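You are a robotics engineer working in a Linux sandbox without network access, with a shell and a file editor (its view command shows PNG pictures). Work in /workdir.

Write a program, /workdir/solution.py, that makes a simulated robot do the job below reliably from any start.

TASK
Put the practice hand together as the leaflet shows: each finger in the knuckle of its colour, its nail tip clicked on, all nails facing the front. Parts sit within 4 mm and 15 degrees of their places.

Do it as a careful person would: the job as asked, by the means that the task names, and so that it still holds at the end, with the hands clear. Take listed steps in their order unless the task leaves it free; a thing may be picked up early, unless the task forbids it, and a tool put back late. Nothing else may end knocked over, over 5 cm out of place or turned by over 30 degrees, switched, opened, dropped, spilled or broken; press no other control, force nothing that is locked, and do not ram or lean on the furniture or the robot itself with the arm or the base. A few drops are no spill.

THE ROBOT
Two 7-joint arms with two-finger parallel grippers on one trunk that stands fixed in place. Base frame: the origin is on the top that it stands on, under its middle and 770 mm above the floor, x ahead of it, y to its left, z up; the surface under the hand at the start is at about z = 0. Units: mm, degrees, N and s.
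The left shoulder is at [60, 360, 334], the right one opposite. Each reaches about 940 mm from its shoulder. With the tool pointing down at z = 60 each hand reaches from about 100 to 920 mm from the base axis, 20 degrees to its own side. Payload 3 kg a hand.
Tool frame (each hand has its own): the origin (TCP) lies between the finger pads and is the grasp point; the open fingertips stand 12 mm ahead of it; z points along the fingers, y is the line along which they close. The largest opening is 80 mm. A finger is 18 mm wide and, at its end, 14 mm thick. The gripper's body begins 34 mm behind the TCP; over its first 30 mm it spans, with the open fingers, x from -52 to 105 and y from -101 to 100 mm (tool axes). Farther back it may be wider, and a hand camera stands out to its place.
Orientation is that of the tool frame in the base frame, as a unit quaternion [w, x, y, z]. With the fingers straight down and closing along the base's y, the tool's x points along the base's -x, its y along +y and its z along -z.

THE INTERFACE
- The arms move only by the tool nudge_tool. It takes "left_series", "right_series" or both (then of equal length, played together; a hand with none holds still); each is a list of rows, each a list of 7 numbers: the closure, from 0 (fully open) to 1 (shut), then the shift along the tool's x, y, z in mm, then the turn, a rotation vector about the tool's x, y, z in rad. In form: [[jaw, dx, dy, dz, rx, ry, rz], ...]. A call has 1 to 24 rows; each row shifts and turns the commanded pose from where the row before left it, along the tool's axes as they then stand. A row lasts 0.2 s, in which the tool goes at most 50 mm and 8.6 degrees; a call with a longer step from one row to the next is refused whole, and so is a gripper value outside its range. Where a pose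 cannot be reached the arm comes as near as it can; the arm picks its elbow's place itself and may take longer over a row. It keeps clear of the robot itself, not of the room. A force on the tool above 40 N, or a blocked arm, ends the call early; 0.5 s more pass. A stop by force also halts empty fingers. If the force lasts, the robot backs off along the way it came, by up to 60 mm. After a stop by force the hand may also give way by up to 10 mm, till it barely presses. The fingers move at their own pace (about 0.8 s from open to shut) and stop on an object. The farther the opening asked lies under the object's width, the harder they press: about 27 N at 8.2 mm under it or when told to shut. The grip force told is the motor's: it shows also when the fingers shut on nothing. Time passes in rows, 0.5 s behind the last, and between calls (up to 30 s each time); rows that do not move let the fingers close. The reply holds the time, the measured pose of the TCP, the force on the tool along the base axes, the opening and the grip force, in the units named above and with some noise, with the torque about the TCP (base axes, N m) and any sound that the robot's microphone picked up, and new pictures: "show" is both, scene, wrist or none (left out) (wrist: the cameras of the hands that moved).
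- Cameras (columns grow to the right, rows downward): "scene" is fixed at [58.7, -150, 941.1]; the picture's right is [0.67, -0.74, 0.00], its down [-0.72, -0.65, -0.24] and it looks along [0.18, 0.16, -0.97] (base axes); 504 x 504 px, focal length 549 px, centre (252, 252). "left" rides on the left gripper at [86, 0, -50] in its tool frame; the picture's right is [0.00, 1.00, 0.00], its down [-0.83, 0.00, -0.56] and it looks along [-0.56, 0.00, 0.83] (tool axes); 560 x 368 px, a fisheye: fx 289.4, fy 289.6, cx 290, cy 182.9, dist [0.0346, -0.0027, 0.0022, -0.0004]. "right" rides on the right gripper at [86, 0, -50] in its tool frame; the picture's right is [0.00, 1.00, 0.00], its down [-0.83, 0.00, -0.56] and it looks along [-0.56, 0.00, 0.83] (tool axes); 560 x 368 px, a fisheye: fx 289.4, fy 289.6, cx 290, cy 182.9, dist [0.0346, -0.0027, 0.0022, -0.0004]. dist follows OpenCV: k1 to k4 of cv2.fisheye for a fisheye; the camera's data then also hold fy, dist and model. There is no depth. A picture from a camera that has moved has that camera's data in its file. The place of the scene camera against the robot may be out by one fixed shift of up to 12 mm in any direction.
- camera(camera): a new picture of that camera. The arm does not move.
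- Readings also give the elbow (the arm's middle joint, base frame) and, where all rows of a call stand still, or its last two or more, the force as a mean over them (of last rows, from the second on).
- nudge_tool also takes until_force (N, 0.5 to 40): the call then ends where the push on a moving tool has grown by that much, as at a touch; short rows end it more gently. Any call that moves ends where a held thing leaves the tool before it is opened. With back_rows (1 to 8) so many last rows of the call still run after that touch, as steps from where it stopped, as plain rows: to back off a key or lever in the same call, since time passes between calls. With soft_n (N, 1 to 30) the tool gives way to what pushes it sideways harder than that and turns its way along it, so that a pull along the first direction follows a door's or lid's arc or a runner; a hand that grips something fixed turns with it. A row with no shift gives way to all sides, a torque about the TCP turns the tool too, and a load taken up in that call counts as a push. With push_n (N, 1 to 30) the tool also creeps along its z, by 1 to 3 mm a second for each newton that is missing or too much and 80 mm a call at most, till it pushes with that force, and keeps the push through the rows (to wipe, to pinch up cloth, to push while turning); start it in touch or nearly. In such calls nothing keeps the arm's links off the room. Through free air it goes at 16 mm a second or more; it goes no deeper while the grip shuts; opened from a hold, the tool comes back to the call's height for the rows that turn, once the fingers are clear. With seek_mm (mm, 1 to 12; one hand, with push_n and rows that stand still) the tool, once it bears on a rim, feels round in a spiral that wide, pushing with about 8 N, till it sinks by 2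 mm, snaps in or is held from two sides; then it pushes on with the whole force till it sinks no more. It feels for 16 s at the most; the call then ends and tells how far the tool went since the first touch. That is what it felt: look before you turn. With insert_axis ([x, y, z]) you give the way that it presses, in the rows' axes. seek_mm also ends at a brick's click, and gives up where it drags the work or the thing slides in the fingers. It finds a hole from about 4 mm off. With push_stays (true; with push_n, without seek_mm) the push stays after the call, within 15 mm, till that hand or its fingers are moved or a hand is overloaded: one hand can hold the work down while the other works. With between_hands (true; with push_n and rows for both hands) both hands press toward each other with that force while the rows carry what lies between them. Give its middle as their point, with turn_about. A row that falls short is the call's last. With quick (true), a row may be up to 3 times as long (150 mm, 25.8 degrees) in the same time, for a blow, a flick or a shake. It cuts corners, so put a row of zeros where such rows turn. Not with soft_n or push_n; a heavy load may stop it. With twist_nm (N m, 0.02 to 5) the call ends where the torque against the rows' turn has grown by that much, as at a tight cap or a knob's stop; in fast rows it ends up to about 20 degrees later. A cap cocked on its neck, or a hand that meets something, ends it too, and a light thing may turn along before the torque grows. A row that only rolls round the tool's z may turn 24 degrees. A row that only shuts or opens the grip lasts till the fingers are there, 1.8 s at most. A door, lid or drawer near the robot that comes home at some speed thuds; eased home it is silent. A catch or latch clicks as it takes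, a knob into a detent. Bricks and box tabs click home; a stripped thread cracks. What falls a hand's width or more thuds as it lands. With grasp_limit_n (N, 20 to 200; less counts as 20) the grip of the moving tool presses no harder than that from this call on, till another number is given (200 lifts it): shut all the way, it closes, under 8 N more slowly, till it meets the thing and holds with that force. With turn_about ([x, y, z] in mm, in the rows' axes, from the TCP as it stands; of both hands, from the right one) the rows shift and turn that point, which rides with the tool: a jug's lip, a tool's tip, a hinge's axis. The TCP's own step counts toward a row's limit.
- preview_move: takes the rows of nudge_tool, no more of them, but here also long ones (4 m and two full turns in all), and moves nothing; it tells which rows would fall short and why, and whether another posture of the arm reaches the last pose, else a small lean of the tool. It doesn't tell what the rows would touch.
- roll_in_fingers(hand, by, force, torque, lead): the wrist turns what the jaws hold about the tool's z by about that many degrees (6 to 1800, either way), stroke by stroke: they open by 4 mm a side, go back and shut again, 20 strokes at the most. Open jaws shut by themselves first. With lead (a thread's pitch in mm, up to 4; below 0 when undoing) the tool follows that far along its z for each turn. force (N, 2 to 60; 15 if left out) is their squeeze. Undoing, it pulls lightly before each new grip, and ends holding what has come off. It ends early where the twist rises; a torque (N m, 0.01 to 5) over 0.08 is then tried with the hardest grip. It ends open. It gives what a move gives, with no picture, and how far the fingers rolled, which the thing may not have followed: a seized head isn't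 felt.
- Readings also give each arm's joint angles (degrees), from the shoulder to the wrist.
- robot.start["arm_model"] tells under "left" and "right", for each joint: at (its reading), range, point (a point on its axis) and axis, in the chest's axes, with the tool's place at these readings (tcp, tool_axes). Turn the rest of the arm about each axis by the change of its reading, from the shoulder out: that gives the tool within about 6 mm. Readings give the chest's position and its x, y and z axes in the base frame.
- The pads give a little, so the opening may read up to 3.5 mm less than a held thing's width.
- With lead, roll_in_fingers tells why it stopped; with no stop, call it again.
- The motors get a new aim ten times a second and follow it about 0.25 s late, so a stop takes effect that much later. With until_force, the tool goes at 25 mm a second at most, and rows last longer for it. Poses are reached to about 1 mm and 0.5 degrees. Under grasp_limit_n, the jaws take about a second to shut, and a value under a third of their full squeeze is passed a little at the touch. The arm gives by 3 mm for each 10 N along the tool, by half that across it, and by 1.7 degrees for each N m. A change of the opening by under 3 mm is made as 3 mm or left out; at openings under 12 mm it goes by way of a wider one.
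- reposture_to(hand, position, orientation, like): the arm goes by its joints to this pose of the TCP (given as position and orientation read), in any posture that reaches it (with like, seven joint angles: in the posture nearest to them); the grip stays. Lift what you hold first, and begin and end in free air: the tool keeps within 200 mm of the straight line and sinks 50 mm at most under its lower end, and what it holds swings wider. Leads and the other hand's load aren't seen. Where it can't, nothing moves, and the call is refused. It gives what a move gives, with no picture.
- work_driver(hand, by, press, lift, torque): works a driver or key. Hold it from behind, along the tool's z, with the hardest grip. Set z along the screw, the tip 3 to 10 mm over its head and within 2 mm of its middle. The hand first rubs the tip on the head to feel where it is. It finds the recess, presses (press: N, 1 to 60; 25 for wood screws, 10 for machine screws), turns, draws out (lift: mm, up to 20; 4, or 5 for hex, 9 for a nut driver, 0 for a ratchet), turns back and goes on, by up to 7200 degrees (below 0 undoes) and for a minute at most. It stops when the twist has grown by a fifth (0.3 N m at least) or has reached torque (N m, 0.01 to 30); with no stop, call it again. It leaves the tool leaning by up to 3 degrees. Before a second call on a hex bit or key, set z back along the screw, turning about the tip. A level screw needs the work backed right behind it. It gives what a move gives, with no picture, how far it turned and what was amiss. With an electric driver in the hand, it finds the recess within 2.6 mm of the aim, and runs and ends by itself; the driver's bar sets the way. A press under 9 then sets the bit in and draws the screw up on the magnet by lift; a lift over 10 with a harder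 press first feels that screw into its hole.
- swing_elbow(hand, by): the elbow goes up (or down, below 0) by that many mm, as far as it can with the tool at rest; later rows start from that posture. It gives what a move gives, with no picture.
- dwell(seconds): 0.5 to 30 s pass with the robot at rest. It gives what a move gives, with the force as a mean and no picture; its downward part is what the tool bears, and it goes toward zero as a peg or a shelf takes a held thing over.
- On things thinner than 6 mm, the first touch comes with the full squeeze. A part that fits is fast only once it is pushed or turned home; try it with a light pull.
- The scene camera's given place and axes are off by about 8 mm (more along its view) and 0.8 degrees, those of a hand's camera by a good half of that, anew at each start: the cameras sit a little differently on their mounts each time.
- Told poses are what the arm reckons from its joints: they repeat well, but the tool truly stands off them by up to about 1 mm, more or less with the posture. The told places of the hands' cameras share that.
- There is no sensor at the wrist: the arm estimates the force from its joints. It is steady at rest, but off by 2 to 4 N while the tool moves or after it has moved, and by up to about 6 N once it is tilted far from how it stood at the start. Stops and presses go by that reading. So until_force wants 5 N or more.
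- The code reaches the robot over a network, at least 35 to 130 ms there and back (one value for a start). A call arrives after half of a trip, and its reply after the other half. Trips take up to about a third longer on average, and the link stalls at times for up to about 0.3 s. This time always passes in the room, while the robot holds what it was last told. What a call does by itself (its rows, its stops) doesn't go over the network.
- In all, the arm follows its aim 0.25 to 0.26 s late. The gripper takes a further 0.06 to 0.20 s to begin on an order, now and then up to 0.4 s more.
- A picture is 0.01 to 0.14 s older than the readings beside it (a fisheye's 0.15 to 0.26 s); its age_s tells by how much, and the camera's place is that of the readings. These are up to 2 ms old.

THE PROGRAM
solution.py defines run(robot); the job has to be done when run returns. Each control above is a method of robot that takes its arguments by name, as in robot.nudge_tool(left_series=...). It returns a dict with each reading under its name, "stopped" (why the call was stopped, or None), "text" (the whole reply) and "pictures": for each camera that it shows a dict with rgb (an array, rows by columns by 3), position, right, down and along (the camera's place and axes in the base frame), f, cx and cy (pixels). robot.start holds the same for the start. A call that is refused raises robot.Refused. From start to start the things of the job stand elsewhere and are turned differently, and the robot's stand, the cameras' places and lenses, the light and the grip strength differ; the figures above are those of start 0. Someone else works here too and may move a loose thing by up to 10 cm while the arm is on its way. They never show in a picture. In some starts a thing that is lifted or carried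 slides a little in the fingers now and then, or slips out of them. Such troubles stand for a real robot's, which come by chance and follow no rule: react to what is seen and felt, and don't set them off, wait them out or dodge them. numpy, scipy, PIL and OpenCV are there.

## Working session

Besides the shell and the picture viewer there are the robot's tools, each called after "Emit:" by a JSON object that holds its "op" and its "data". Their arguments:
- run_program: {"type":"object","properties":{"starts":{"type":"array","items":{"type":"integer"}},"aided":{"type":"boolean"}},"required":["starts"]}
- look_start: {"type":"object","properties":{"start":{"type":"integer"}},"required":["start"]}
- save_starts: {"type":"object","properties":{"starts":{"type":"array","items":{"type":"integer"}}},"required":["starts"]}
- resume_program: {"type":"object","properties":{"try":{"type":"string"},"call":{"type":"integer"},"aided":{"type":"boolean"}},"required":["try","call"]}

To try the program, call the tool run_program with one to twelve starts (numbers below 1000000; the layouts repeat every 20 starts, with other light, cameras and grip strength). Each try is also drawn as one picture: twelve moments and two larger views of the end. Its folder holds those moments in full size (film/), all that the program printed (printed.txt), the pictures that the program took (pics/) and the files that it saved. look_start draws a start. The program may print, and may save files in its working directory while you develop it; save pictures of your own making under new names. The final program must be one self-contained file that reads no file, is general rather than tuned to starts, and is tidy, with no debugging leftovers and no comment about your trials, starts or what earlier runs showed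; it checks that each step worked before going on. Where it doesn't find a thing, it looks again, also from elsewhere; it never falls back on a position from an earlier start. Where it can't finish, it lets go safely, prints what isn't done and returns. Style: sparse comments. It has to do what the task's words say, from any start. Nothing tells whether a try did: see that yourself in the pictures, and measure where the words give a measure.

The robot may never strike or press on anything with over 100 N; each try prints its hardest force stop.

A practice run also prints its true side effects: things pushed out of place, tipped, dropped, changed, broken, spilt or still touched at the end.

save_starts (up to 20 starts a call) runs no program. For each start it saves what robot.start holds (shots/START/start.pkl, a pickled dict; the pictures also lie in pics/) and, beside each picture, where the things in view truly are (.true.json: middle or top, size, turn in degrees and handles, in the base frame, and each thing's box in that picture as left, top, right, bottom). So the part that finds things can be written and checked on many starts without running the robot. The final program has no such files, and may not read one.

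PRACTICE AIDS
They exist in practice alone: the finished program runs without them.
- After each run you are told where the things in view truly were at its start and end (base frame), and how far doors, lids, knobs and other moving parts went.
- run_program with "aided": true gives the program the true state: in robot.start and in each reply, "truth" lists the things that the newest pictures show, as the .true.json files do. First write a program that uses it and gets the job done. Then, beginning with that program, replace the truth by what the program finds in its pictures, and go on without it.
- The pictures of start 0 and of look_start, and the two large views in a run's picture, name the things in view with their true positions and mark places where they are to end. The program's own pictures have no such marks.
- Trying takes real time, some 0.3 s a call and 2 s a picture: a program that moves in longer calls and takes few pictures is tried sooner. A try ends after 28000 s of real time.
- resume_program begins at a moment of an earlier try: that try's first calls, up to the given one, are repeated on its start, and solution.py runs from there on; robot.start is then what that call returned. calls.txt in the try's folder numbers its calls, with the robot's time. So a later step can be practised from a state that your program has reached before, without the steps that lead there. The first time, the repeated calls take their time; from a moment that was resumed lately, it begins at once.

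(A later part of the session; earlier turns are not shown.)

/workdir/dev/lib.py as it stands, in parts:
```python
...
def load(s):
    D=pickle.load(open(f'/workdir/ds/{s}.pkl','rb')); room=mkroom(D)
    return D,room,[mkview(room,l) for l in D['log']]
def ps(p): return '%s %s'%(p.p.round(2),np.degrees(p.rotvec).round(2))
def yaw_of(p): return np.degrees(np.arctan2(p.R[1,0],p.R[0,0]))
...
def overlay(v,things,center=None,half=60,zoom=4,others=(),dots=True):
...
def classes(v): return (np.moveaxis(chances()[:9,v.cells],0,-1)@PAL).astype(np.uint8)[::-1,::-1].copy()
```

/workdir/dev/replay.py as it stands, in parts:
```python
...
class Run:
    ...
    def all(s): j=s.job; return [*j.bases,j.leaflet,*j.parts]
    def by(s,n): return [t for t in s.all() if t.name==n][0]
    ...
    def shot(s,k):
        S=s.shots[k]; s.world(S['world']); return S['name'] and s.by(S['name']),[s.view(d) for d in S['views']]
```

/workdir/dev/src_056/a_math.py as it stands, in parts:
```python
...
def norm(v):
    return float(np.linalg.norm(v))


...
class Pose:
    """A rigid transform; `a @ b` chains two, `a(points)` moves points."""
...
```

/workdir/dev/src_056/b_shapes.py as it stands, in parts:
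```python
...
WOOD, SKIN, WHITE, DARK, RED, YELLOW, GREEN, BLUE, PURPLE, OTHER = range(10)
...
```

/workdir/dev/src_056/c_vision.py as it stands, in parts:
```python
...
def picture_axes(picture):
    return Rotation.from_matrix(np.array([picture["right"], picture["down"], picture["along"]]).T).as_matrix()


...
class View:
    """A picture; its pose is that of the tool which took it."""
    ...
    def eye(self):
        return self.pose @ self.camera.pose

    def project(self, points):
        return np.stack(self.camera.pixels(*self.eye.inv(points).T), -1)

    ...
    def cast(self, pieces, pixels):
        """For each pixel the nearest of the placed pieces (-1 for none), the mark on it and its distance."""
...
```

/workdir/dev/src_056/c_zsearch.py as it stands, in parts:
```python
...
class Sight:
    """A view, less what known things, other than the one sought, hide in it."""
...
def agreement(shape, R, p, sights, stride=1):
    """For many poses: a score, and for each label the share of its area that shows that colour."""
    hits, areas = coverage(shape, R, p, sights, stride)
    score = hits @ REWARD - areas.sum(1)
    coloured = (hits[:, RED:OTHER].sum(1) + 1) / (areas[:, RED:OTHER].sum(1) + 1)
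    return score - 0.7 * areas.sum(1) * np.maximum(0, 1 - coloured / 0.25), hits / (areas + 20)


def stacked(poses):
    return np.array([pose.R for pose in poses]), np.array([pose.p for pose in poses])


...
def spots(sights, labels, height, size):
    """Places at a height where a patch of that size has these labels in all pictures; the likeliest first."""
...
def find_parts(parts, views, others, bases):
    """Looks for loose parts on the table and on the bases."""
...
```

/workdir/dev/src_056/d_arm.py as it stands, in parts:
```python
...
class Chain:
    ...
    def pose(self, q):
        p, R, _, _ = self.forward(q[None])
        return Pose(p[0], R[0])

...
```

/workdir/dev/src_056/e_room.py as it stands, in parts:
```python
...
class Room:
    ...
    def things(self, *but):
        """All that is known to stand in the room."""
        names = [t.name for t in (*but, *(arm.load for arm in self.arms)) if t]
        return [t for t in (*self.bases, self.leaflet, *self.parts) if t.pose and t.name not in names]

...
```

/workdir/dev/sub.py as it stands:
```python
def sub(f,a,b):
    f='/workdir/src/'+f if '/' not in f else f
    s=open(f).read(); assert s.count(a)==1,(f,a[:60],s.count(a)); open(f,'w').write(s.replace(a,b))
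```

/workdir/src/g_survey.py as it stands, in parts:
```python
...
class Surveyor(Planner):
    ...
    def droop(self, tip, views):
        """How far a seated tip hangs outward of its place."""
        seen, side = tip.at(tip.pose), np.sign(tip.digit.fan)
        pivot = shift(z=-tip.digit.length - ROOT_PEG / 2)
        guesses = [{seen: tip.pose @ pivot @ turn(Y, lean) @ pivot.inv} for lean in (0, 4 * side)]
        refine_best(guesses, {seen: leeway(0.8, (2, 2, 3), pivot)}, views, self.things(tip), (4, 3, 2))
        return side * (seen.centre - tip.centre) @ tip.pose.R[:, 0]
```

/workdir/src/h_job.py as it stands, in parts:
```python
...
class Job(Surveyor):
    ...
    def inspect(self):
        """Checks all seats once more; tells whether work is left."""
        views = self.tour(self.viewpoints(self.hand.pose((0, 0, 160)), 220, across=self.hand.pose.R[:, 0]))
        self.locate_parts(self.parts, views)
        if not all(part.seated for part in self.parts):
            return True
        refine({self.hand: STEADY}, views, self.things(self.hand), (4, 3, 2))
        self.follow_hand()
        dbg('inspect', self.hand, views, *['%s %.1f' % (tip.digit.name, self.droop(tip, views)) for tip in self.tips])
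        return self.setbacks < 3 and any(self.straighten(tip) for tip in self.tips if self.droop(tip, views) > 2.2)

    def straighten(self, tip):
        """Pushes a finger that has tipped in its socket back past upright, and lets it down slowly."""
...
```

```bash
cd /workdir/dev; cat > /tmp/p.py <<'EOF'
from sub import sub
sub('h_job.py','''        return self.setbacks < 3 and any(self.straighten(tip) for tip in self.tips if self.droop(tip, views) > 2.2)
''','''        upright = [tip for tip in self.tips if abs(tip.digit.fan) < 20]  # the thumb always rests on its socket's wall
        return self.setbacks < 3 and any(self.straighten(tip) for tip in upright if self.droop(tip, views) > 2.2)
''')
EOF
PYTHONPATH=. python3 /tmp/p.py
python3 sum.py 055_start163 055_start169; grep -n -B12 -A14 "trouble" ../runs/055_start169/log.txt | grep -v "swing\|swung\|  step" | cut -c1-190 | head -40
```

```text
== 055_start163 c697 t1171 r1389 end surveys 3 downs 10 seated 10
    c385 t607 r906 loose 0.55 0.64 0.81 0.68
    c416 t662 r996 set down middle nail tip [470.67 209.4   17.59]
    c438 t712 r1042 trouble#85 no part that is due can be found and reached @ assemble:1684 step:1717
    c523 t854 r1160 trouble#87 the middle nail tip is not where it was @ assemble:1684 step:1711 fetch:1726
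    c630 t1050 r1300 set down middle nail tip [469.93 210.21  17.51]
== 055_start169 c532 t801 r1143 end surveys 2 downs 10 seated 10
    c354 t520 r775 trouble#73 the index nail tip is not seen in its place @ assemble:1684 step:1700 insert:1827 let_go:1881
304-c342 t507 r742 shares practice hand 0.76
305-c345 t510 r752 load#70 index nail tip 0.79 [ 0.03  0.05 -0.01 -0.17  0.02 -0.  ]
306-c345 t510 r752 base#71 practice hand 0.68 [ 0.09 -0.   -0.   -0.   -0.   -0.01]
307-c345 t510 r752 socket 0.68 True [-0.54  0.5  -0.02 -0.24  0.21 -0.02]
308-c345 t510 r752 shares practice hand 0.76
312-c349 t516 r766   !nudge_tool ['heard: snap']
313-c349 t516 r766 down -0.47 [ 0.45 -0.52 -0.48  0.15  0.13  0.01] [-0.7  3.1 13.1] True 0.00
314-c354 t520 r775 seated#72 index nail tip
315-c354 t520 r775 shares index nail tip 0.26 1.00
316:c354 t520 r775 trouble#73 the index nail tip is not seen in its place @ assemble:1684 step:1700 insert:1827 let_go:1881
```

```bash
cd /workdir; grep -v "swing\|swung\|  step\|shares\| load#\| base#\|socket\| down \|grip \|snap" runs/055_start163/log.txt | cut -c1-170 | sed -n '1,200p' | awk 'NR<45 || /trouble|confirm|parts|survey|middle nail|fetch/' | head -120
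```

```text
c32 t53 r80 bases ['nail tip board', 'finger block', 'practice hand']
c32 t53 r82 either way [np.float32(24304.383), np.float32(-11790.881)]
c32 t53 r83 bases met 0.84
c67 t118 r157 calibrated 0.86 [array([ 3.95,  1.98,  7.75, -0.08,  0.4 ,  0.13]), array([-2.7 , -3.3 ,  2.92, -0.38, -0.01,  0.11])]
c67 t118 r170 confirm middle finger 0.81 [293. 281.  46.]
c67 t118 r170 confirm ring finger 0.75 [346. 234.  43.]
c67 t118 r171 confirm index finger 0.72 [329. 182.  41.]
c67 t118 r171 confirm little finger 0.73 [276. 228.  35.]
c67 t118 r172 confirm thumb finger 0.80 [363. 286.  30.]
c67 t118 r172 confirm middle nail tip 0.78 [ 231. -276.   32.]
c67 t118 r172 confirm ring nail tip 0.86 [ 280. -206.   21.]
c67 t118 r172 confirm index nail tip 0.70 [ 299. -254.   32.]
c67 t118 r172 confirm little nail tip 0.83 [ 294. -308.   32.]
c67 t118 r172 confirm thumb nail tip 0.76 [ 237. -220.   32.]
c67 t118 r172 parts 10 0 0
c67 t118 r172 survey#0 
     practice hand [243.7  23.   66. ] z1.00 yaw-126 
     finger block [317.8 243.5  10.2] z1.00 yaw72 
     nail tip board [ 269.3 -251.1    5.5] z1.00 yaw85 
     leaflet [ 617.5 -120.4  132.5] z1.00 yaw-84 
     middle finger [293.  280.9  46. ] z1.00 yaw-99 
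     ring finger [346.2 234.2  43. ] z1.00 yaw-89 
     index finger [329.  181.9  41. ] z1.00 yaw-129 
     little finger [275.7 227.8  35. ] z1.00 yaw-115 
     thumb finger [363.4 286.4  30. ] z1.00 yaw-103 
     middle nail tip [ 231.3 -275.6   31.5] z1.00 yaw-72 
     ring nail tip [ 280.2 -206.3   21.1] z-0.01 yaw-76 
     index nail tip [ 298.7 -253.8   31.5] z1.00 yaw-85 
     little nail tip [ 293.7 -308.4   31.5] z1.00 yaw-83 
     thumb nail tip [ 236.6 -219.7   31.5] z1.00 yaw-109
c67 t118 r173 fetch middle finger right 0.00 True
c74 t141 r189 fit#1 middle finger 0.76 [ 0.46 -0.3   0.    0.03  0.02 -0.66]
c100 t172 r219 seated#9 middle finger
c101 t173 r221 fetch ring finger right 0.10 True
c108 t188 r230 fit#10 ring finger 0.80 [ 0.44 -0.48 -0.01  0.01 -0.03  4.99]
c134 t222 r271 seated#18 ring finger
c135 t222 r272 fetch index finger right 0.01 True
c142 t240 r291 fit#19 index finger 0.74 [-0.14 -0.12 -0.02  0.06  0.01  0.72]
c168 t274 r349 seated#27 index finger
c169 t275 r352 fetch little finger right 0.80 True
c176 t293 r371 fit#28 little finger 0.73 [ 1.23 -0.59  0.    0.03  0.   -3.14]
c202 t327 r424 seated#36 little finger
c203 t328 r428 fetch thumb finger right 0.93 True
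c212 t348 r448 fit#37 thumb finger 0.79 [ 0.26 -0.28 -0.01 -0.   -0.01 11.05]
c239 t385 r500 fetch index nail tip left 0.87 True
c275 t441 r615 fetch little nail tip left 1.25 True
c311 t493 r710 fetch thumb nail tip left 3.20 True
c346 t544 r810 fetch ring nail tip left 2.24 False
c401 t628 r957 fetch middle nail tip left 1.09 True
c410 t652 r986 fit#84 middle nail tip 0.75 [-0.47 -0.31  0.   -0.01 -0.01 -1.99]
c435 t708 r1037 confirm middle nail tip 0.00 [505.  67.  19.]
c435 t708 r1037 parts 1 1 1
c438 t712 r1042 confirm middle nail tip 0.42 [514.  66.  19.]
c438 t712 r1042 parts 1 0 0
c438 t712 r1042 trouble#85 no part that is due can be found and reached @ assemble:1684 step:1717
c504 t817 r1132 confirm middle nail tip 0.00 [471. 210.  20.]
c504 t817 r1132 parts 1 1 1
c514 t836 r1148 confirm middle nail tip 0.37 [506.  54.   9.]
c514 t836 r1148 parts 1 1 1
c519 t847 r1155 confirm middle nail tip 0.63 [469. 210.  20.]
c519 t847 r1155 parts 1 0 0
c519 t847 r1155 survey#86 
     middle nail tip [469.5 209.7  19.5] z1.00 yaw-163 
c519 t847 r1157 fetch middle nail tip left 1.68 True
c523 t854 r1160 trouble#87 the middle nail tip is not where it was @ assemble:1684 step:1711 fetch:1726
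c593 t973 r1252 confirm middle nail tip 0.81 [470. 210.  19.]
c593 t973 r1252 parts 1 1 1
c606 t1001 r1267 confirm middle nail tip 0.00 [525. -83.  19.]
c606 t1001 r1267 parts 1 1 1
c615 t1018 r1278 confirm middle nail tip 0.64 [470. 210.  20.]
c615 t1018 r1278 parts 1 0 0
c615 t1018 r1278 survey#88 
     middle nail tip [470.  209.6  19.5] z1.00 yaw-164 
c615 t1018 r1280 fetch middle nail tip left 0.63 True
c624 t1041 r1292 fit#89 middle nail tip 0.74 [ 0.43  0.09 -0.02  0.06  0.    0.16]
c648 t1092 r1324 confirm middle nail tip 0.59 [470. 209.  20.]
c648 t1092 r1324 parts 1 0 0
c648 t1092 r1326 fetch middle nail tip right 2.09 True
c655 t1108 r1335 fit#90 middle nail tip 0.75 [-0.89  0.5  -0.03  0.01  0.02 -2.59]
c681 t1142 r1374 seated#98 middle nail tip
```

```bash
cd /workdir; awk '/^c38[0-9]|^c39[0-9]|^c4[0-3][0-9]|^c52[0-3]/' runs/055_start163/log.txt | grep -v "swing\|swung\|  step" | cut -c1-200; ls runs/055_start163/pics | awk -F_ '$1>=425 && $1<=440 || $1>=519 && $1<=524' | grep png; cat dev/replay.py
```

```text
c380 t596 r887 load#76 ring nail tip 0.75 [ 0.8   0.27 -0.84 -0.23  1.03 -1.27]
c385 t607 r906 loose 0.55 0.64 0.81 0.68
c385 t607 r906 load#77 ring nail tip 0.81 [ 2.96  0.38 -1.5  -1.68  3.59  1.17]
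c385 t607 r906 base#78 practice hand 0.80 [ 0.27  0.18 -0.    0.    0.    0.1 ]
c385 t607 r906 socket 0.82 False [-1.06 -0.56 -0.03  0.6  -1.12  0.14]
c388 t612 r919 load#79 ring nail tip 0.82 [ 0.01  0.01 -0.02 -0.08 -0.12  0.55]
c388 t612 r919 base#80 practice hand 0.76 [-0.12 -0.27 -0.    0.    0.    0.07]
c388 t612 r920 socket 0.79 False [-0.94 -0.45 -0.18  0.23 -0.88 -0.18]
c391 t615 r930 load#81 ring nail tip 0.78 [-0.01  0.03 -0.02 -0.07 -0.11  0.32]
c391 t615 r930 base#82 practice hand 0.76 [-0.07 -0.11 -0.    0.    0.   -0.02]
c391 t615 r931 socket 0.77 False [-0.88 -0.4  -0.14  0.16 -0.93  0.02]
c395 t622 r945   !nudge_tool ['heard: snap']
c395 t622 r945 down -1.75 [-1.31  0.36 -1.63  0.21 -0.19 -0.15] [ 0.  -1.8 11.3] True 0.00
c400 t627 r954 seated#83 ring nail tip
c400 t627 r954 shares ring nail tip 0.72 0.70
c401 t628 r957 fetch middle nail tip left 1.09 True
c407 t643 r973 shares middle nail tip 0.84 0.85
c410 t652 r986 fit#84 middle nail tip 0.75 [-0.47 -0.31  0.   -0.01 -0.01 -1.99]
c414 t659 r991 grip -0.40 [-0.63  0.2   0.09] [ 0.6 -0.8  1.4]
c416 t662 r996 set down middle nail tip [470.67 209.4   17.59]
c435 t708 r1037 confirm middle nail tip 0.00 [505.  67.  19.]
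c435 t708 r1037 parts 1 1 1
c438 t712 r1042 confirm middle nail tip 0.42 [514.  66.  19.]
c438 t712 r1042 parts 1 0 0
c438 t712 r1042 trouble#85 no part that is due can be found and reached @ assemble:1684 step:1717
c523 t854 r1160 shares middle nail tip 0.62 0.18
c523 t854 r1160 trouble#87 the middle nail tip is not where it was @ assemble:1684 step:1711 fetch:1726
429_right.png
432_right.png
435_right.png
521_left.png
524_left.png
from lib import *
class Run:
    def __init__(s,name):
        s.dir=glob.glob(f'/workdir/runs/{name}*')[0]; s.D=pickle.load(open(s.dir+'/data.pkl','rb'))
        r=Rb(); r.start=s.D['start']; s.job=Job(r); s.shots=s.D['shots']
    def all(s): j=s.job; return [*j.bases,j.leaflet,*j.parts]
    def by(s,n): return [t for t in s.all() if t.name==n][0]
    def world(s,W):
        j=s.job
        for t in s.all():
            t.pose=Pose(*W['things'][t.name]) if t.name in W['things'] else None
            if t in j.parts: t.seated=t.name in W['seated']
        for a,w in zip(j.arms,W['arms']):
            a.camera.pose=Pose(*w['cam']); a.q=w['q']; a.pose=a.aim=Pose(*w['pose']); a.opening=w['opening']
            a.load=w['load'] and s.by(w['load']); a.hold=w['hold'] and Pose(*w['hold']); a.first_hold=w.get('first') and Pose(*w['first'])
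    def view(s,d):
        v=View.__new__(View); arm=s.job.arms[d['side']=='right']; v.camera=arm.camera; v.rgb=d['rgb']; v.cells=d['cells']; v.arm=arm
        v.pose=v.told=Pose(*d['pose']); v.contrast=v.rgb.astype(np.float32)@OPPONENT.T
        v.carried=[arm.gripper(Pose(p,R),d['opening'] if i==0 else 18) if n=='gripper' else s.by(n).at(Pose(p,R)) for i,(n,p,R,_) in enumerate(d['carried'])]
        return v
    def shot(s,k):
        S=s.shots[k]; s.world(S['world']); return S['name'] and s.by(S['name']),[s.view(d) for d in S['views']]
```

```bash
cd /workdir; python3 -c "
import cv2,numpy as np,glob
d='runs/055_start163/pics/'
import os
fs=sorted(f for f in os.listdir(d) if f.endswith('png') and (400<=int(f[:3])<=445 or 515<=int(f[:3])<=530)); print(fs)
ims=[cv2.imread(d+f) for f in ['429_right.png','432_right.png','521_left.png','524_left.png']]
cv2.imwrite('/tmp/v.png',np.vstack([np.hstack(ims[:2]),np.hstack(ims[2:])]))
"; sed -n 1,60p src/c_zsearch.py; sed -n 96,200p src/c_zsearch.py; sed -n 1,82p src/c_vision.py
```

```text
['405_left.png', '412_right.png', '415_right.png', '423_right.png', '429_right.png', '432_right.png', '435_right.png', '444_right.png', '515_right.png', '521_left.png', '524_left.png', '529_left.png']


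# Searching the pictures for things, by the colours that their shapes would show.

Match = namedtuple("Match", "score shares thing")
REWARD = np.array([2, 2, 3, 2, 3, 3, 3, 3, 3, 2], np.float32)
TELLING = np.array([1, 2, 0.2, 1, 2, 2, 2, 2, 2, 1])
WORK_AREA = np.stack(np.meshgrid(np.arange(60, 660, 3.0), np.arange(-660, 661, 3.0)), -1)
OUTSKIRTS = (np.abs(WORK_AREA - (325, 0)) > (235, 480)).any(-1)


class Sight:
    """A view, less what known things, other than the one sought, hide in it."""

    def __init__(self, view, things, sought=None):
        self.view, self.eye = view, view.eye
        grid = np.stack(np.meshgrid(*(np.arange(1.5, n, 4) for n in view.camera.size)), -1)
        pieces = [(piece, t.pose) for t in (*things, *view.carried) if t.name != sought for piece in t.shape.pieces]
        self.depth = view.cast(pieces, grid.reshape(-1, 2))[2].reshape(grid.shape[:2]).astype(np.float32) + 2
        self.depth[[0, -1]] = self.depth[:, [0, -1]] = 0

    def read(self, x, y, z):
        """The colour cells at points in the camera's frame, and whether the points are in sight."""
        u, v = (np.clip(w + 0.5, 0, n - 1).astype(np.int32)
                for w, n in zip(self.view.camera.pixels(x, y, z), self.view.camera.size))
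        return self.view.cells[v, u], x * x + y * y + z * z < self.depth[v // 4, u // 4] ** 2


def coverage(shape, R, p, sights, stride=1):
    """For many poses and each label: the area that shows that colour, and the area that should."""
    points, labels = shape.points[::stride].T.astype(np.float32), shape.labels[::stride]
    hits, areas = np.zeros((2, len(p), len(labels)), np.float32)
    for sight in sights:
        eye = np.einsum("nji,nj->ni", R, sight.eye.p - p) - shape.centre
        turned = (sight.eye.R.T @ R).astype(np.float32).transpose(1, 0, 2)
        cells, seen = sight.read(*(turned @ points + sight.eye.inv(p).T.astype(np.float32)[..., None]))
        nearness = (300 / np.linalg.norm(eye, axis=1, keepdims=True).clip(shape.radius * 3)) ** 2
        area = shape.shown[(eye @ SIDES.T).argmax(1), ::stride] * seen * nearness.astype(np.float32)
        hits, areas = hits + area * chances()[labels, cells], areas + area
    return [stride * a @ np.eye(OTHER + 1, dtype=np.float32)[labels] for a in (hits, areas)]


def agreement(shape, R, p, sights, stride=1):
    """For many poses: a score, and for each label the share of its area that shows that colour."""
    hits, areas = coverage(shape, R, p, sights, stride)
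    score = hits @ REWARD - areas.sum(1)
    coloured = (hits[:, RED:OTHER].sum(1) + 1) / (areas[:, RED:OTHER].sum(1) + 1)
    return score - 0.7 * areas.sum(1) * np.maximum(0, 1 - coloured / 0.25), hits / (areas + 20)


def stacked(poses):
    return np.array([pose.R for pose in poses]), np.array([pose.p for pose in poses])


def colour_fit(part, sights):
    """How much of a part's skin and of its colour the pictures bear out, from 0 to 1."""
    return agreement(part.shape, *stacked([part.pose]), sights)[1][0, [SKIN, part.digit.colour]].mean()


def nail_spin(tip, sights):
def spots(sights, labels, height, size):
    """Places at a height where a patch of that size has these labels in all pictures; the likeliest first."""
    points = np.c_[WORK_AREA.reshape(-1, 2), np.full(WORK_AREA.size // 2, height)]
    chance = chances()[labels].sum(0)
    total, count = np.zeros((2, len(points)))
    for sight in sights:
        cells, seen = sight.read(*sight.eye.inv(points).T.astype(np.float32))
        total, count = total + seen * chance[cells], count + seen
    mean = (total / (count + 0.3)).reshape(WORK_AREA.shape[:2])
    mean = cv2.GaussianBlur(mean, (0, 0), size / 12) - 0.5 * cv2.GaussianBlur(mean, (0, 0), size / 2.5)
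    peaks = (mean == cv2.dilate(mean, np.ones((size // 3 | 1,) * 2))) & (mean > 0.25)
    return points[peaks.ravel()][np.argsort(OUTSKIRTS[peaks] - mean[peaks])]


def around(radius):
    return [shift()] + [turn(Z, a) @ shift(radius) @ turn(Z, -a) for a in range(0, 360, 60)]


def stances(part, in_block):
    """The ways a part may stand, and lie, at the origin."""
    foot = 0 if part.is_tip or in_block else ROOT_PEG
    yaws, rolls = (range(0, 360, 30), (0, 60, 90, 120, 180, 240, 270, 300)) if part.is_tip else ([0], [0])
    standing = [spot @ shift(z=foot) @ turn(Z, yaw) for spot in around(3.5) for yaw in yaws]
    lying = [shift(z=part.radius + 0.3) @ turn(Z, heading) @ turn(Y, 90) @ turn(Z, roll) @ shift(z=-f * part.length)
             for heading in range(0, 360, 20) for roll in rolls for f in (0.3, 0.5, 0.7)]
    return stacked(standing), stacked(lying)


def assign(matches):
    """The poses of the best matches by name, at most one for a place."""
    def within(a, b):
        return a.shape.gap(a.pose.inv([b.centre]))[0] < 2

    taken = {}
    for _, _, thing in sorted(matches, key=lambda m: -m.score):
        if thing.name not in taken and not any(within(thing, t) or within(t, thing) for t in taken.values()):
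            taken[thing.name] = thing
    return {name: thing.pose for name, thing in taken.items()}


def find_bases(things, views):
    sights = [Sight(view, []) for view in views]
    R, p = stacked([spot @ turn(Z, yaw) for spot in around(14) for yaw in range(0, 360, 12)])
    groups = [(R, p + spot * (1, 1, 0)) for spot in spots(sights, [DARK, SKIN], 15, 100)[:7]]
    matches = [match for thing in things for match in search(thing, groups, sights, (6, 6, 0, 6, 0), 4)]
    return assign([match for match in matches if match.shares[DARK] > 0.55])


def find_leaflet(leaflet, views, others):
    """Tells the leaflet by the lower part of its print and the table before it."""
    sheet = [(x, y, z) for x in (-210, 210) for y, z in ((0, 0), (60, 119), (9, 0))]
    foot = Thing(leaflet.name, Shape([Piece(OTHER, sheet, leaflet.shape.pieces[0].marks),
                                      Piece(WOOD, box((-210, 210), (-40, 0), (0, 0.5)))], 15))
    groups = [stacked([shift(x, y) @ turn(Z, yaw) for x in range(340, 700, 15) for y in range(-320, 321, 25)])
              for yaw in range(-130, -49, 8)]
    matches = search(foot, groups, [Sight(view, others) for view in views], (12, 30, 0, 6, 0), 4)
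    return assign([match for match in matches if min(match.shares[[DARK, OTHER]]) > 0.4])


def find_parts(parts, views, others, bases):
    """Looks for loose parts on the table and on the bases."""
    def gap(thing, points, height):
        return thing.shape.gap(thing.pose.inv(points * (1, 1, 0) + height * Z))

    sights = [Sight(view, others) for view in views]
    places = []
    for base, height in [(None, 9), (None, 27)] + [(base, 9) for base in bases]:
        top = base.shape.pieces[0].corners[:, 2].max() if base else 0
        found = spots(sights, [SKIN, RED, YELLOW, GREEN, BLUE, PURPLE], top + height, 16)
        found = found[np.min([gap(thing, found, top + 6) for thing in others], axis=0) > 1]
        found = found[gap(base, found, 6) < 6] if base else found
        places += [(np.r_[spot[:2], top], int(top > HAND_BASE)) for spot in found[:20]]
    matches = []
    for part in parts:
        ways = [stances(part, False), stances(part, True)]
        groups = [(R, p + spot) for spot, in_block in places for R, p in ways[in_block]]
        matches += [match for match in search(part, groups, sights, (2.5, 2.5, 0.7, 10, 15), 9)
                    if match.shares[SKIN] > max(0.25, 0.6 - match.shares[part.digit.colour])
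                    and match.shares[part.digit.colour] > 0.08
                    and all(base.shape.gap(base.pose.inv([match.thing.centre]))[0] > 3 for base in bases)]
    return assign(matches)


# Pictures, and fitting shapes to their edges.

OPPONENT = np.array([[0.5, 0.5, 0.5], [1.8, -1.8, 0], [0.8, 0.8, -1.6]], np.float32)
Outline = namedtuple("Outline", "pixels normals points")

# Colours as pinkness, warmth and lightness against the table's wood: label, mean, spread.
TONES = [
    (WOOD, (0.03, 0.09, -0.25), (0.05, 0.09, 0.22)), (WOOD, (-0.02, 0, 0), (0.04, 0.08, 0.12)),
    (WOOD, (0.08, -0.05, -0.05), (0.035, 0.08, 0.16)),
    (WOOD, (0.06, -0.22, 0.12), (0.04, 0.1, 0.13)), (SKIN, (0.21, -0.14, -0.44), (0.05, 0.12, 0.28)),
    (SKIN, (0.17, -0.22, -0.08), (0.04, 0.07, 0.15)), (SKIN, (0.15, -0.37, 0.22), (0.04, 0.08, 0.13)),
    (WHITE, (0.15, -0.53, 0.08), (0.04, 0.07, 0.2)), (WHITE, (0.13, -0.64, 0.44), (0.04, 0.08, 0.15)),
    (DARK, (0.2, -0.54, -1.2), (0.08, 0.22, 0.35)), (DARK, (0.17, -0.77, -0.64), (0.05, 0.1, 0.18)),
    (RED, (1.4, 0.85, -1.2), (0.45, 0.3, 0.4)), (RED, (0.6, 0.2, -0.65), (0.2, 0.24, 0.45)),
    (YELLOW, (-1.1, 1, -0.6), (0.3, 0.3, 0.3)), (YELLOW, (-0.4, 0.2, -0.35), (0.2, 0.24, 0.35)),
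    (GREEN, (-1, -0.4, -1), (0.5, 0.25, 0.35)), (GREEN, (-0.3, -0.35, -0.5), (0.2, 0.15, 0.4)),
    (BLUE, (0.85, -1.6, -1.1), (0.22, 0.45, 0.35)), (BLUE, (0.52, -0.85, -0.6), (0.14, 0.2, 0.45)),
    (BLUE, (0.62, -0.55, -0.95), (0.15, 0.22, 0.3)), (PURPLE, (1.6, -0.8, -1), (0.5, 0.18, 0.35)),
    (PURPLE, (0.75, -0.52, -0.6), (0.22, 0.14, 0.45)),
]
TONE_LOW, TONE_STEP, TONE_CELLS = np.array([-1.2, -1.8, -1.8]), np.array([0.02, 0.04, 0.1]), (140, 72, 26)


@functools.lru_cache(None)
def chances():
    """For each label, how likely a pixel in each cell of colour belongs to it."""
    cells = (TONE_LOW + TONE_STEP * np.indices(TONE_CELLS).reshape(3, -1).T).astype(np.float32)
    table = np.zeros((OTHER + 1, len(cells)), np.float32)
    for label, mean, spread in TONES:
        table[label] += (1 + (((cells - mean) / spread) ** 2).sum(1) / 8) ** -5.5 / np.prod(spread)
    table /= table.sum(0)
    table[OTHER] = 1 - table[WOOD]
    table[SKIN] += 0.7 * table[WHITE]
    return table


def picture_axes(picture):
    return Rotation.from_matrix(np.array([picture["right"], picture["down"], picture["along"]]).T).as_matrix()


class Camera:
    """A wrist camera; its pose is its place on the gripper."""

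    def __init__(self, picture, tool):
        self.pose = self.told = tool.inv @ Pose(picture["position"], picture_axes(picture))
        self.size = np.array(picture["rgb"].shape[1::-1])
        self.focal = np.array([picture["f"], picture["fy"]], np.float32)
        self.centre = np.array([picture["cx"], picture["cy"]], np.float32)
        self.lens = np.array([*picture["dist"][::-1], 1], np.float32)
        self.wood = []

    def bent(self, angle):
        return angle * np.polyval(self.lens, angle * angle)

    def pixels(self, x, y, z):
        r = np.sqrt(x * x + y * y) + 1e-6
        scale = self.bent(np.minimum(np.arctan2(r, z), 1.6)) / r
        return x * scale * self.focal[0] + self.centre[0], y * scale * self.focal[1] + self.centre[1]

    def cells(self, rgb):
        """The colour cell of each pixel."""
        r, g, b = np.log(cv2.GaussianBlur(rgb.astype(np.float32), (0, 0), 0.6) + 12).transpose(2, 0, 1)
        tones = np.stack([r + b - 2 * g, r - b, (r + g + b) / 3], -1)
        some = tones[::4, ::4].reshape(-1, 3)
        wood = some[(some[:, 1] > 0.35) & (some[:, 0] < 0)]
        usual = np.median(wood if len(wood) > len(some) / 10 else some, axis=0)
        if len(wood) > len(some) / 4:
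            self.wood.append(usual[:2].copy())
        if self.wood:
            usual[:2] = np.median(self.wood, axis=0)
        index = np.rint((tones - usual - TONE_LOW) / TONE_STEP).astype(int)
        return np.ravel_multi_index(index.transpose(2, 0, 1), TONE_CELLS, mode="clip").astype(np.int32)

    def rays(self, pixels):
        flat, angles = (pixels - self.centre) / self.focal, np.linspace(0, 1.6, 400)
        r = np.linalg.norm(flat, axis=1) + 1e-9
        angle = np.interp(r, self.bent(angles), angles)
        return np.c_[flat * (np.sin(angle) / r)[:, None], np.cos(angle)]
```

View /tmp/v.png

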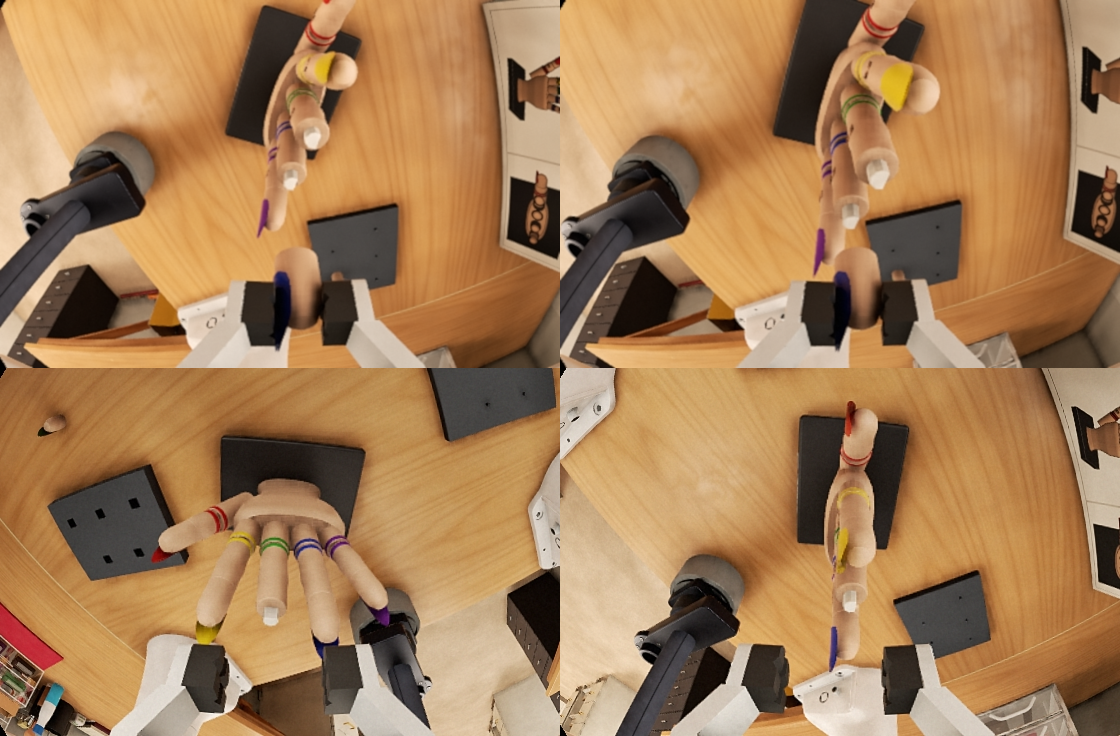

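```bash
cd /workdir; python3 -c "
import cv2,numpy as np,glob
d='runs/055_start163/pics/'
import os
fs=sorted(f for f in os.listdir(d) if f.endswith('png') and (445<=int(f[:3])<=500)); print(fs)
fs2=sorted(f for f in os.listdir(d) if f.endswith('png') and (570<=int(f[:3])<=600)); print(fs2)
ims=[cv2.imread(d+f) for f in fs[2:5]+fs2[-2:-1]]
cv2.imwrite('/tmp/v.png',np.vstack([np.hstack(ims[:2]),np.hstack(ims[2:])]))
"; grep -n camera runs/055_start163/calls.txt | awk -F'[: ]' '$2>=405 && $2<=445 || $2>=510 && $2<=530' | tr '\n' ';'
```

```text
['452_left.png', '455_left.png', '476_right.png', '482_right.png', '485_right.png', '493_left.png', '497_left.png', '500_left.png']
['573_left.png', '583_left.png', '587_left.png', '591_left.png', '594_left.png', '600_right.png']
407:407 642.7 s camera;410:410 652.5 s camera;430:430 700.1 s camera;435:435 707.9 s camera;438:438 711.8 s camera;514:514 836.4 s camera;519:519 847.3 s camera;523:523 854.0 s camera;
```

View /tmp/v.png

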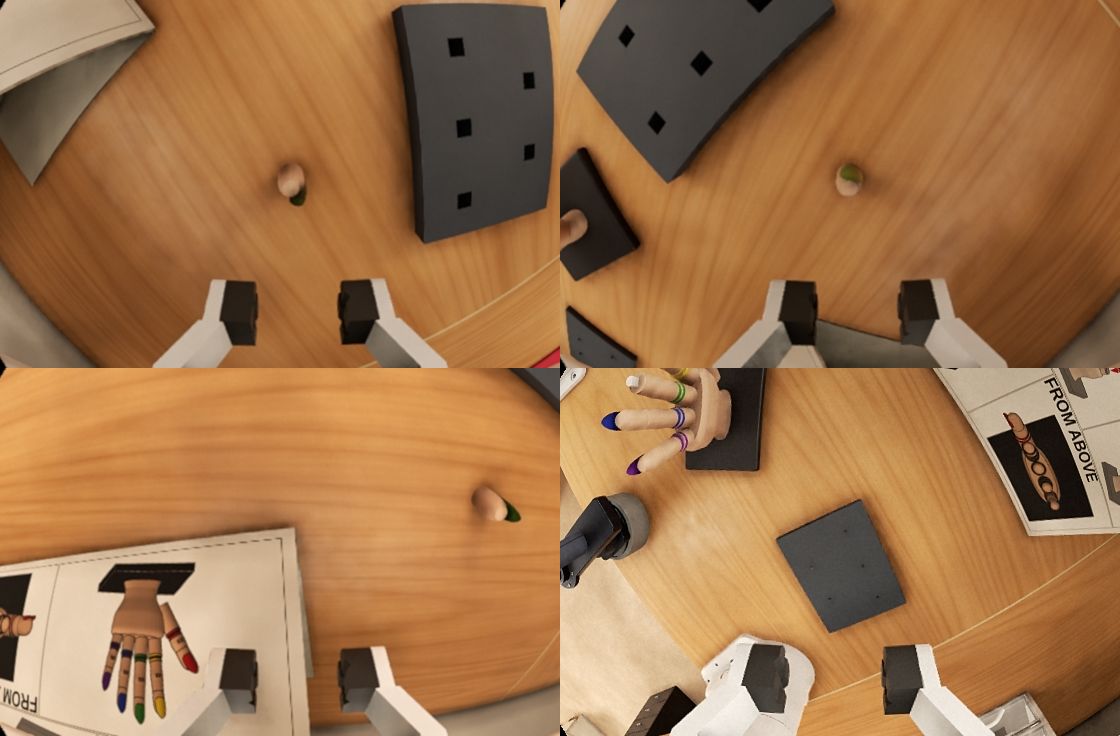

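```bash
cd /workdir; sed -n 83,102p src/c_vision.py; sed -n 60,95p src/c_zsearch.py; cat runs/055_start163/pics/476_right.json; cat dev/lib.py | head -40
```

```text
class View:
    """A picture; its pose is that of the tool which took it."""

    def __init__(self, picture, arm):
        self.camera, self.rgb = arm.camera, picture["rgb"]
        self.cells = self.camera.cells(self.rgb)
        self.pose = self.told = Pose(arm.pose.p, picture_axes(picture) @ arm.camera.told.R.T)
        self.carried = arm.tools(self.pose)
        self.contrast = self.rgb.astype(np.float32) @ OPPONENT.T

    @property
    def eye(self):
        return self.pose @ self.camera.pose

    def project(self, points):
        return np.stack(self.camera.pixels(*self.eye.inv(points).T), -1)

    def rays(self, pixels):
        return self.camera.rays(pixels) @ self.eye.R.T

def nail_spin(tip, sights):
    """The spin about its axis that would fit a tip best to the colours in the pictures."""
    poses = [tip.pose @ turn(Z, spin) for spin in range(0, 360, 12)]
    return 12 * agreement(tip.shape, *stacked(poses), sights)[0].argmax()


def polished(thing, R, p, sights, jitter):
    """Improves each pose by trying small changes: shifts, turns about the vertical and about its own z."""
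    shape, random, tries = thing.shape, np.random.default_rng(0), 24
    for scale in np.geomspace(1, 0.15, 10):
        change = random.normal(size=(len(p), tries, 5)) * jitter * scale
        change[:, 0] = 0
        change = change.reshape(-1, 5)
        centres = np.repeat(p + R @ shape.centre, tries, 0) + change[:, :3]
        R = turns(Z, np.radians(change[:, 3])) @ np.repeat(R, tries, 0) @ turns(Z, np.radians(change[:, 4]))
        p = centres - R @ shape.centre
        best = agreement(shape, R, p, sights, 2)[0].reshape(-1, tries).argmax(1) + np.arange(0, len(p), tries)
        R, p = R[best], p[best]
    return [Match(score, shares, thing.at(Pose(*pose)))
            for score, shares, *pose in zip(*agreement(shape, R, p, sights), p, R)]


def search(thing, groups, sights, jitter, keep):
    """Polishes the best pose from each of the most promising groups of poses; best first."""
    found = []
    for R, p in groups:
        scores, shares = agreement(thing.shape, R, p, sights, 5)
        best = scores.argmax()
        found.append((shares[best] @ TELLING, R[best], p[best]))
    found = sorted(found, key=lambda f: -f[0])[:keep]
    if not found:
        return []
    matches = polished(thing, np.array([f[1] for f in found]), np.array([f[2] for f in found]), sights, jitter)
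    return sorted(matches, key=lambda m: -m.score)


{"position": [435.8, 156.9, 202.0], "right": [-0.8666, 0.499, -0.0022], "down": [0.4705, 0.8185, 0.3296], "along": [0.1663, 0.2845, -0.9441], "f": 289.4, "cx": 290.0, "cy": 182.9, "fy": 289.6, "dist": [0.0346, -0.0027, 0.0022, -0.0004], "model": "fisheye", "age_s": 0.223}import pickle,glob,sys,time,os
os.environ['OMP_NUM_THREADS']='1'; os.environ['OPENBLAS_NUM_THREADS']='1'
sys.path.insert(0,'/workdir/dev')
from mont import mont
def dbg(*a):
    if os.environ.get("DBG") and a[0] in os.environ["DBG"].split(","): print("   ",*[x for x in a if not isinstance(x,(Thing,Room)) and not (isinstance(x,list) and x and isinstance(x[0],View))])
for f in sorted(glob.glob('/workdir/src/*.py')): exec(compile(open(f).read(),f,'exec'))
np.set_printoptions(suppress=True,precision=2,linewidth=200)
class Rb: pass
def mkroom(D):
    r=Rb(); r.start=D['start']; return Room(r)
def mkview(room,l):
    arm=room.arms[l['side']=='right']; keep=arm.pose,arm.opening
    arm.pose=Pose(l['p'],l['R']); arm.opening=l['opening']
    v=View(l['pic'],arm); v.tag=l.get('tag'); v.side=l['side']; arm.pose,arm.opening=keep
    return v
def load(s):
    D=pickle.load(open(f'/workdir/ds/{s}.pkl','rb')); room=mkroom(D)
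    return D,room,[mkview(room,l) for l in D['log']]
def ps(p): return '%s %s'%(p.p.round(2),np.degrees(p.rotvec).round(2))
def yaw_of(p): return np.degrees(np.arctan2(p.R[1,0],p.R[0,0]))
def wrap(a): return (a+180)%360-180
def overlay(v,things,center=None,half=60,zoom=4,others=(),dots=True):
    c=np.round(v.project(center)).astype(int) if center is not None else np.array([280,184])
    hx,hy=(half,half) if center is not None else (280,184)
    M=np.array([[zoom,0,-zoom*(c[0]-hx)],[0,zoom,-zoom*(c[1]-hy)]],float)
    im=cv2.warpAffine(np.ascontiguousarray(v.rgb[...,::-1]),M,(int(2*hx*zoom),int(2*hy*zoom)),flags=cv2.INTER_CUBIC)
    for t in things:
        o=v.outline(t,[x for x in list(things)+list(others) if x is not t])
        if o:
            for u in o.pixels:
                x,y=np.round(M@np.r_[u,1]).astype(int); k=2 if zoom>2 else 1
                if 0<=x<im.shape[1]-1 and 0<=y<im.shape[0]-1: im[y:y+k,x:x+k]=(255,255,0)
    return im[::-1,::-1].copy()
def label(im,text):
    cv2.putText(im,text,(3,im.shape[0]-6),0,0.45,(255,255,255),1); return im
PAL=np.array([(0,110,170),(190,190,255),(255,255,255),(70,70,70),(0,0,255),(0,255,255),(0,255,0),(255,80,0),(255,0,200)],float)
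def classes(v): return (np.moveaxis(chances()[:9,v.cells],0,-1)@PAL).astype(np.uint8)[::-1,::-1].copy()
```

```bash
cd /workdir/dev; cat >> replay.py <<'EOF'
    def pic(s,name,opening=32):
        """A view from a saved picture."""
        import json
        p=json.load(open(s.dir+'/pics/'+name+'.json')); p['rgb']=cv2.imread(s.dir+'/pics/'+name+'.png')[...,::-1].copy()
        arm=s.job.arms[name.endswith('right')]; keep=arm.pose,arm.opening,arm.load
        R=picture_axes(p)@arm.camera.told.R.T
        arm.pose=Pose(np.array(p['position'])-R@arm.camera.told.p,R); arm.opening=opening; arm.load=None
        v=View(p,arm); arm.pose,arm.opening,arm.load=keep; return v
EOF
sed -i "s/a.camera.pose=Pose(\*w\['cam'\]);/a.camera.pose=Pose(*w['cam']); a.camera.wood=list(w.get('wood',[]));/" replay.py
cat > t132.py <<'EOF'
from replay import *
r=Run('055_start163'); j=r.job; r.shot(85); p=r.by('middle nail tip')
vs=[r.pic('476_right'),r.pic('482_right')]
true=Pose(*r.shots[86]['world']['things'][p.name]); p.pose=true
print(j.leaflet.pose.p, yaw_of(j.leaflet.pose))
ims=[]
for v in vs:
    c=np.round(v.project(p.centre)).astype(int); cl=classes(v)[::-1,::-1]
    ims.append(np.hstack([overlay(v,[p],p.centre,30,6)[::-1,::-1],cv2.resize(cl[c[1]-30:c[1]+30,c[0]-30:c[0]+30],None,fx=6,fy=6,interpolation=0)]))
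cv2.imwrite('/tmp/v.png',np.hstack(ims))
others=j.things(p)+list(j.columns); sights=[Sight(v,others) for v in vs]
print('true',agreement(p.shape,*stacked([true]),sights))
for h in (9,27): print(h,spots(sights,[SKIN,RED,YELLOW,GREEN,BLUE,PURPLE],h,16)[:25,:2].tolist())
print({k:ps(v) for k,v in find_parts([p],vs,others,j.bases).items()})
EOF
python3 t132.py
```

```text
[ 521.55 -131.15    0.  ] -83.58985092980974
true (array([-1226.99], dtype=float32), array([[0.  , 0.41, 0.  , 0.  , 0.  , 0.  , 0.1 , 0.  , 0.  , 0.  ]], dtype=float32))
9 [[471.0, 213.0], [498.0, 63.0], [183.0, 222.0], [291.0, 87.0], [306.0, 75.0], [279.0, 96.0], [324.0, 66.0], [252.0, 114.0], [339.0, -162.0], [300.0, -159.0], [327.0, -162.0], [273.0, -156.0], [252.0, -153.0], [237.0, -153.0], [222.0, -153.0]]
27 [[267.0, 57.0], [468.0, 216.0], [510.0, 33.0], [501.0, 63.0], [207.0, 228.0], [312.0, 99.0], [324.0, 90.0], [558.0, 87.0], [333.0, -120.0], [522.0, 84.0], [537.0, 84.0], [270.0, 129.0], [258.0, 237.0], [285.0, -114.0], [309.0, -117.0], [273.0, -114.0], [270.0, 633.0], [282.0, 630.0], [618.0, 96.0], [588.0, 90.0], [570.0, 90.0]]
{'middle nail tip': '[509.36  64.51   1.51] [  0.     0.   168.23]'}
```

View /tmp/v.png

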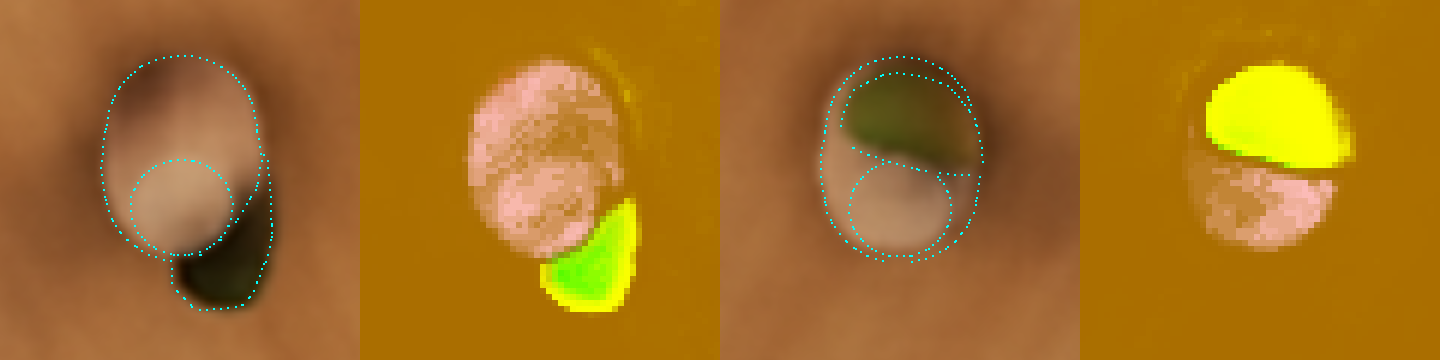

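```bash
cd /workdir/dev; cat > t133.py <<'EOF'
from replay import *
from multiprocessing import Pool
def one(d):
    try: r=Run(d)
    except Exception: return []
    j=r.job; out=[]
    for k,S in enumerate(r.shots):
        if S['tag'] not in ('fit','survey','load','seated') or not S['views']: continue
        t,vs=r.shot(k)
        parts=[t] if t in j.parts else [p for p in j.parts if p.pose]
        for p in parts:
            for v in vs:
                if norm(v.eye.p-p.centre)>330: continue
                c=v.project(p.centre)
                if not (np.abs(c-v.camera.size/2)<v.camera.size/2-30).all(): continue
                g=np.stack(np.meshgrid(np.arange(-70,71),np.arange(-70,71)),-1)+np.round(c)
                g=np.clip(g,0,v.camera.size-1)
                things=[p]+[x for x in v.carried if x.name!=p.name]+[x for x in j.things(p) if norm(x.centre-p.centre)<150]
                pieces=[(pc,x.pose) for x in things for pc in x.shape.pieces]
                res=v.cast(pieces,g.reshape(-1,2))
                m=(res[0]==1).reshape(141,141).astype(np.uint8)
                m=cv2.erode(m,np.ones((3,3),np.uint8))>0
                if m.sum()<6: continue
                cells=v.cells[g[m][:,1].astype(int),g[m][:,0].astype(int)]
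                where='held' if S['tag'] in('load','seated') or p.pose.p[2]>100 else 'table' if p.lowest<4 else 'base'
                out.append((d,k,p.name,p.digit.colour,where,cells))
    return out
if __name__=='__main__':
    ds=[os.path.basename(d) for n in('045','046','050','055') for d in sorted(glob.glob(f'/workdir/runs/{n}_*'))]
    with Pool(os.cpu_count()) as P: R=sum(P.map(one,ds),[])
    pickle.dump(R,open('/tmp/tones.pkl','wb')); print(len(R))
EOF
sed -n 103,114p ../src/c_vision.py; nproc; time python3 t133.py
```

```text
    def cast(self, pieces, pixels):
        """For each pixel the nearest of the placed pieces (-1 for none), the mark on it and its distance."""
        eye, rays = self.eye.p, self.rays(pixels)
        first, mark, depth = np.full(len(rays), -1), np.zeros(len(rays), int), np.full(len(rays), 5000.0)
        for i, (piece, pose) in enumerate(pieces):
            origin, local = (eye - pose.p) @ pose.R, rays @ pose.R
            distance = piece.hit(origin, local)
            nearer = np.flatnonzero(distance < depth)
            first[nearer], depth[nearer] = i, distance[nearer]
            mark[nearer] = piece.patch(origin + local[nearer] * distance[nearer, None])
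        return first, mark, depth

2
4588
real	0m39.143s
user	1m3.066s
sys	0m3.594s
```

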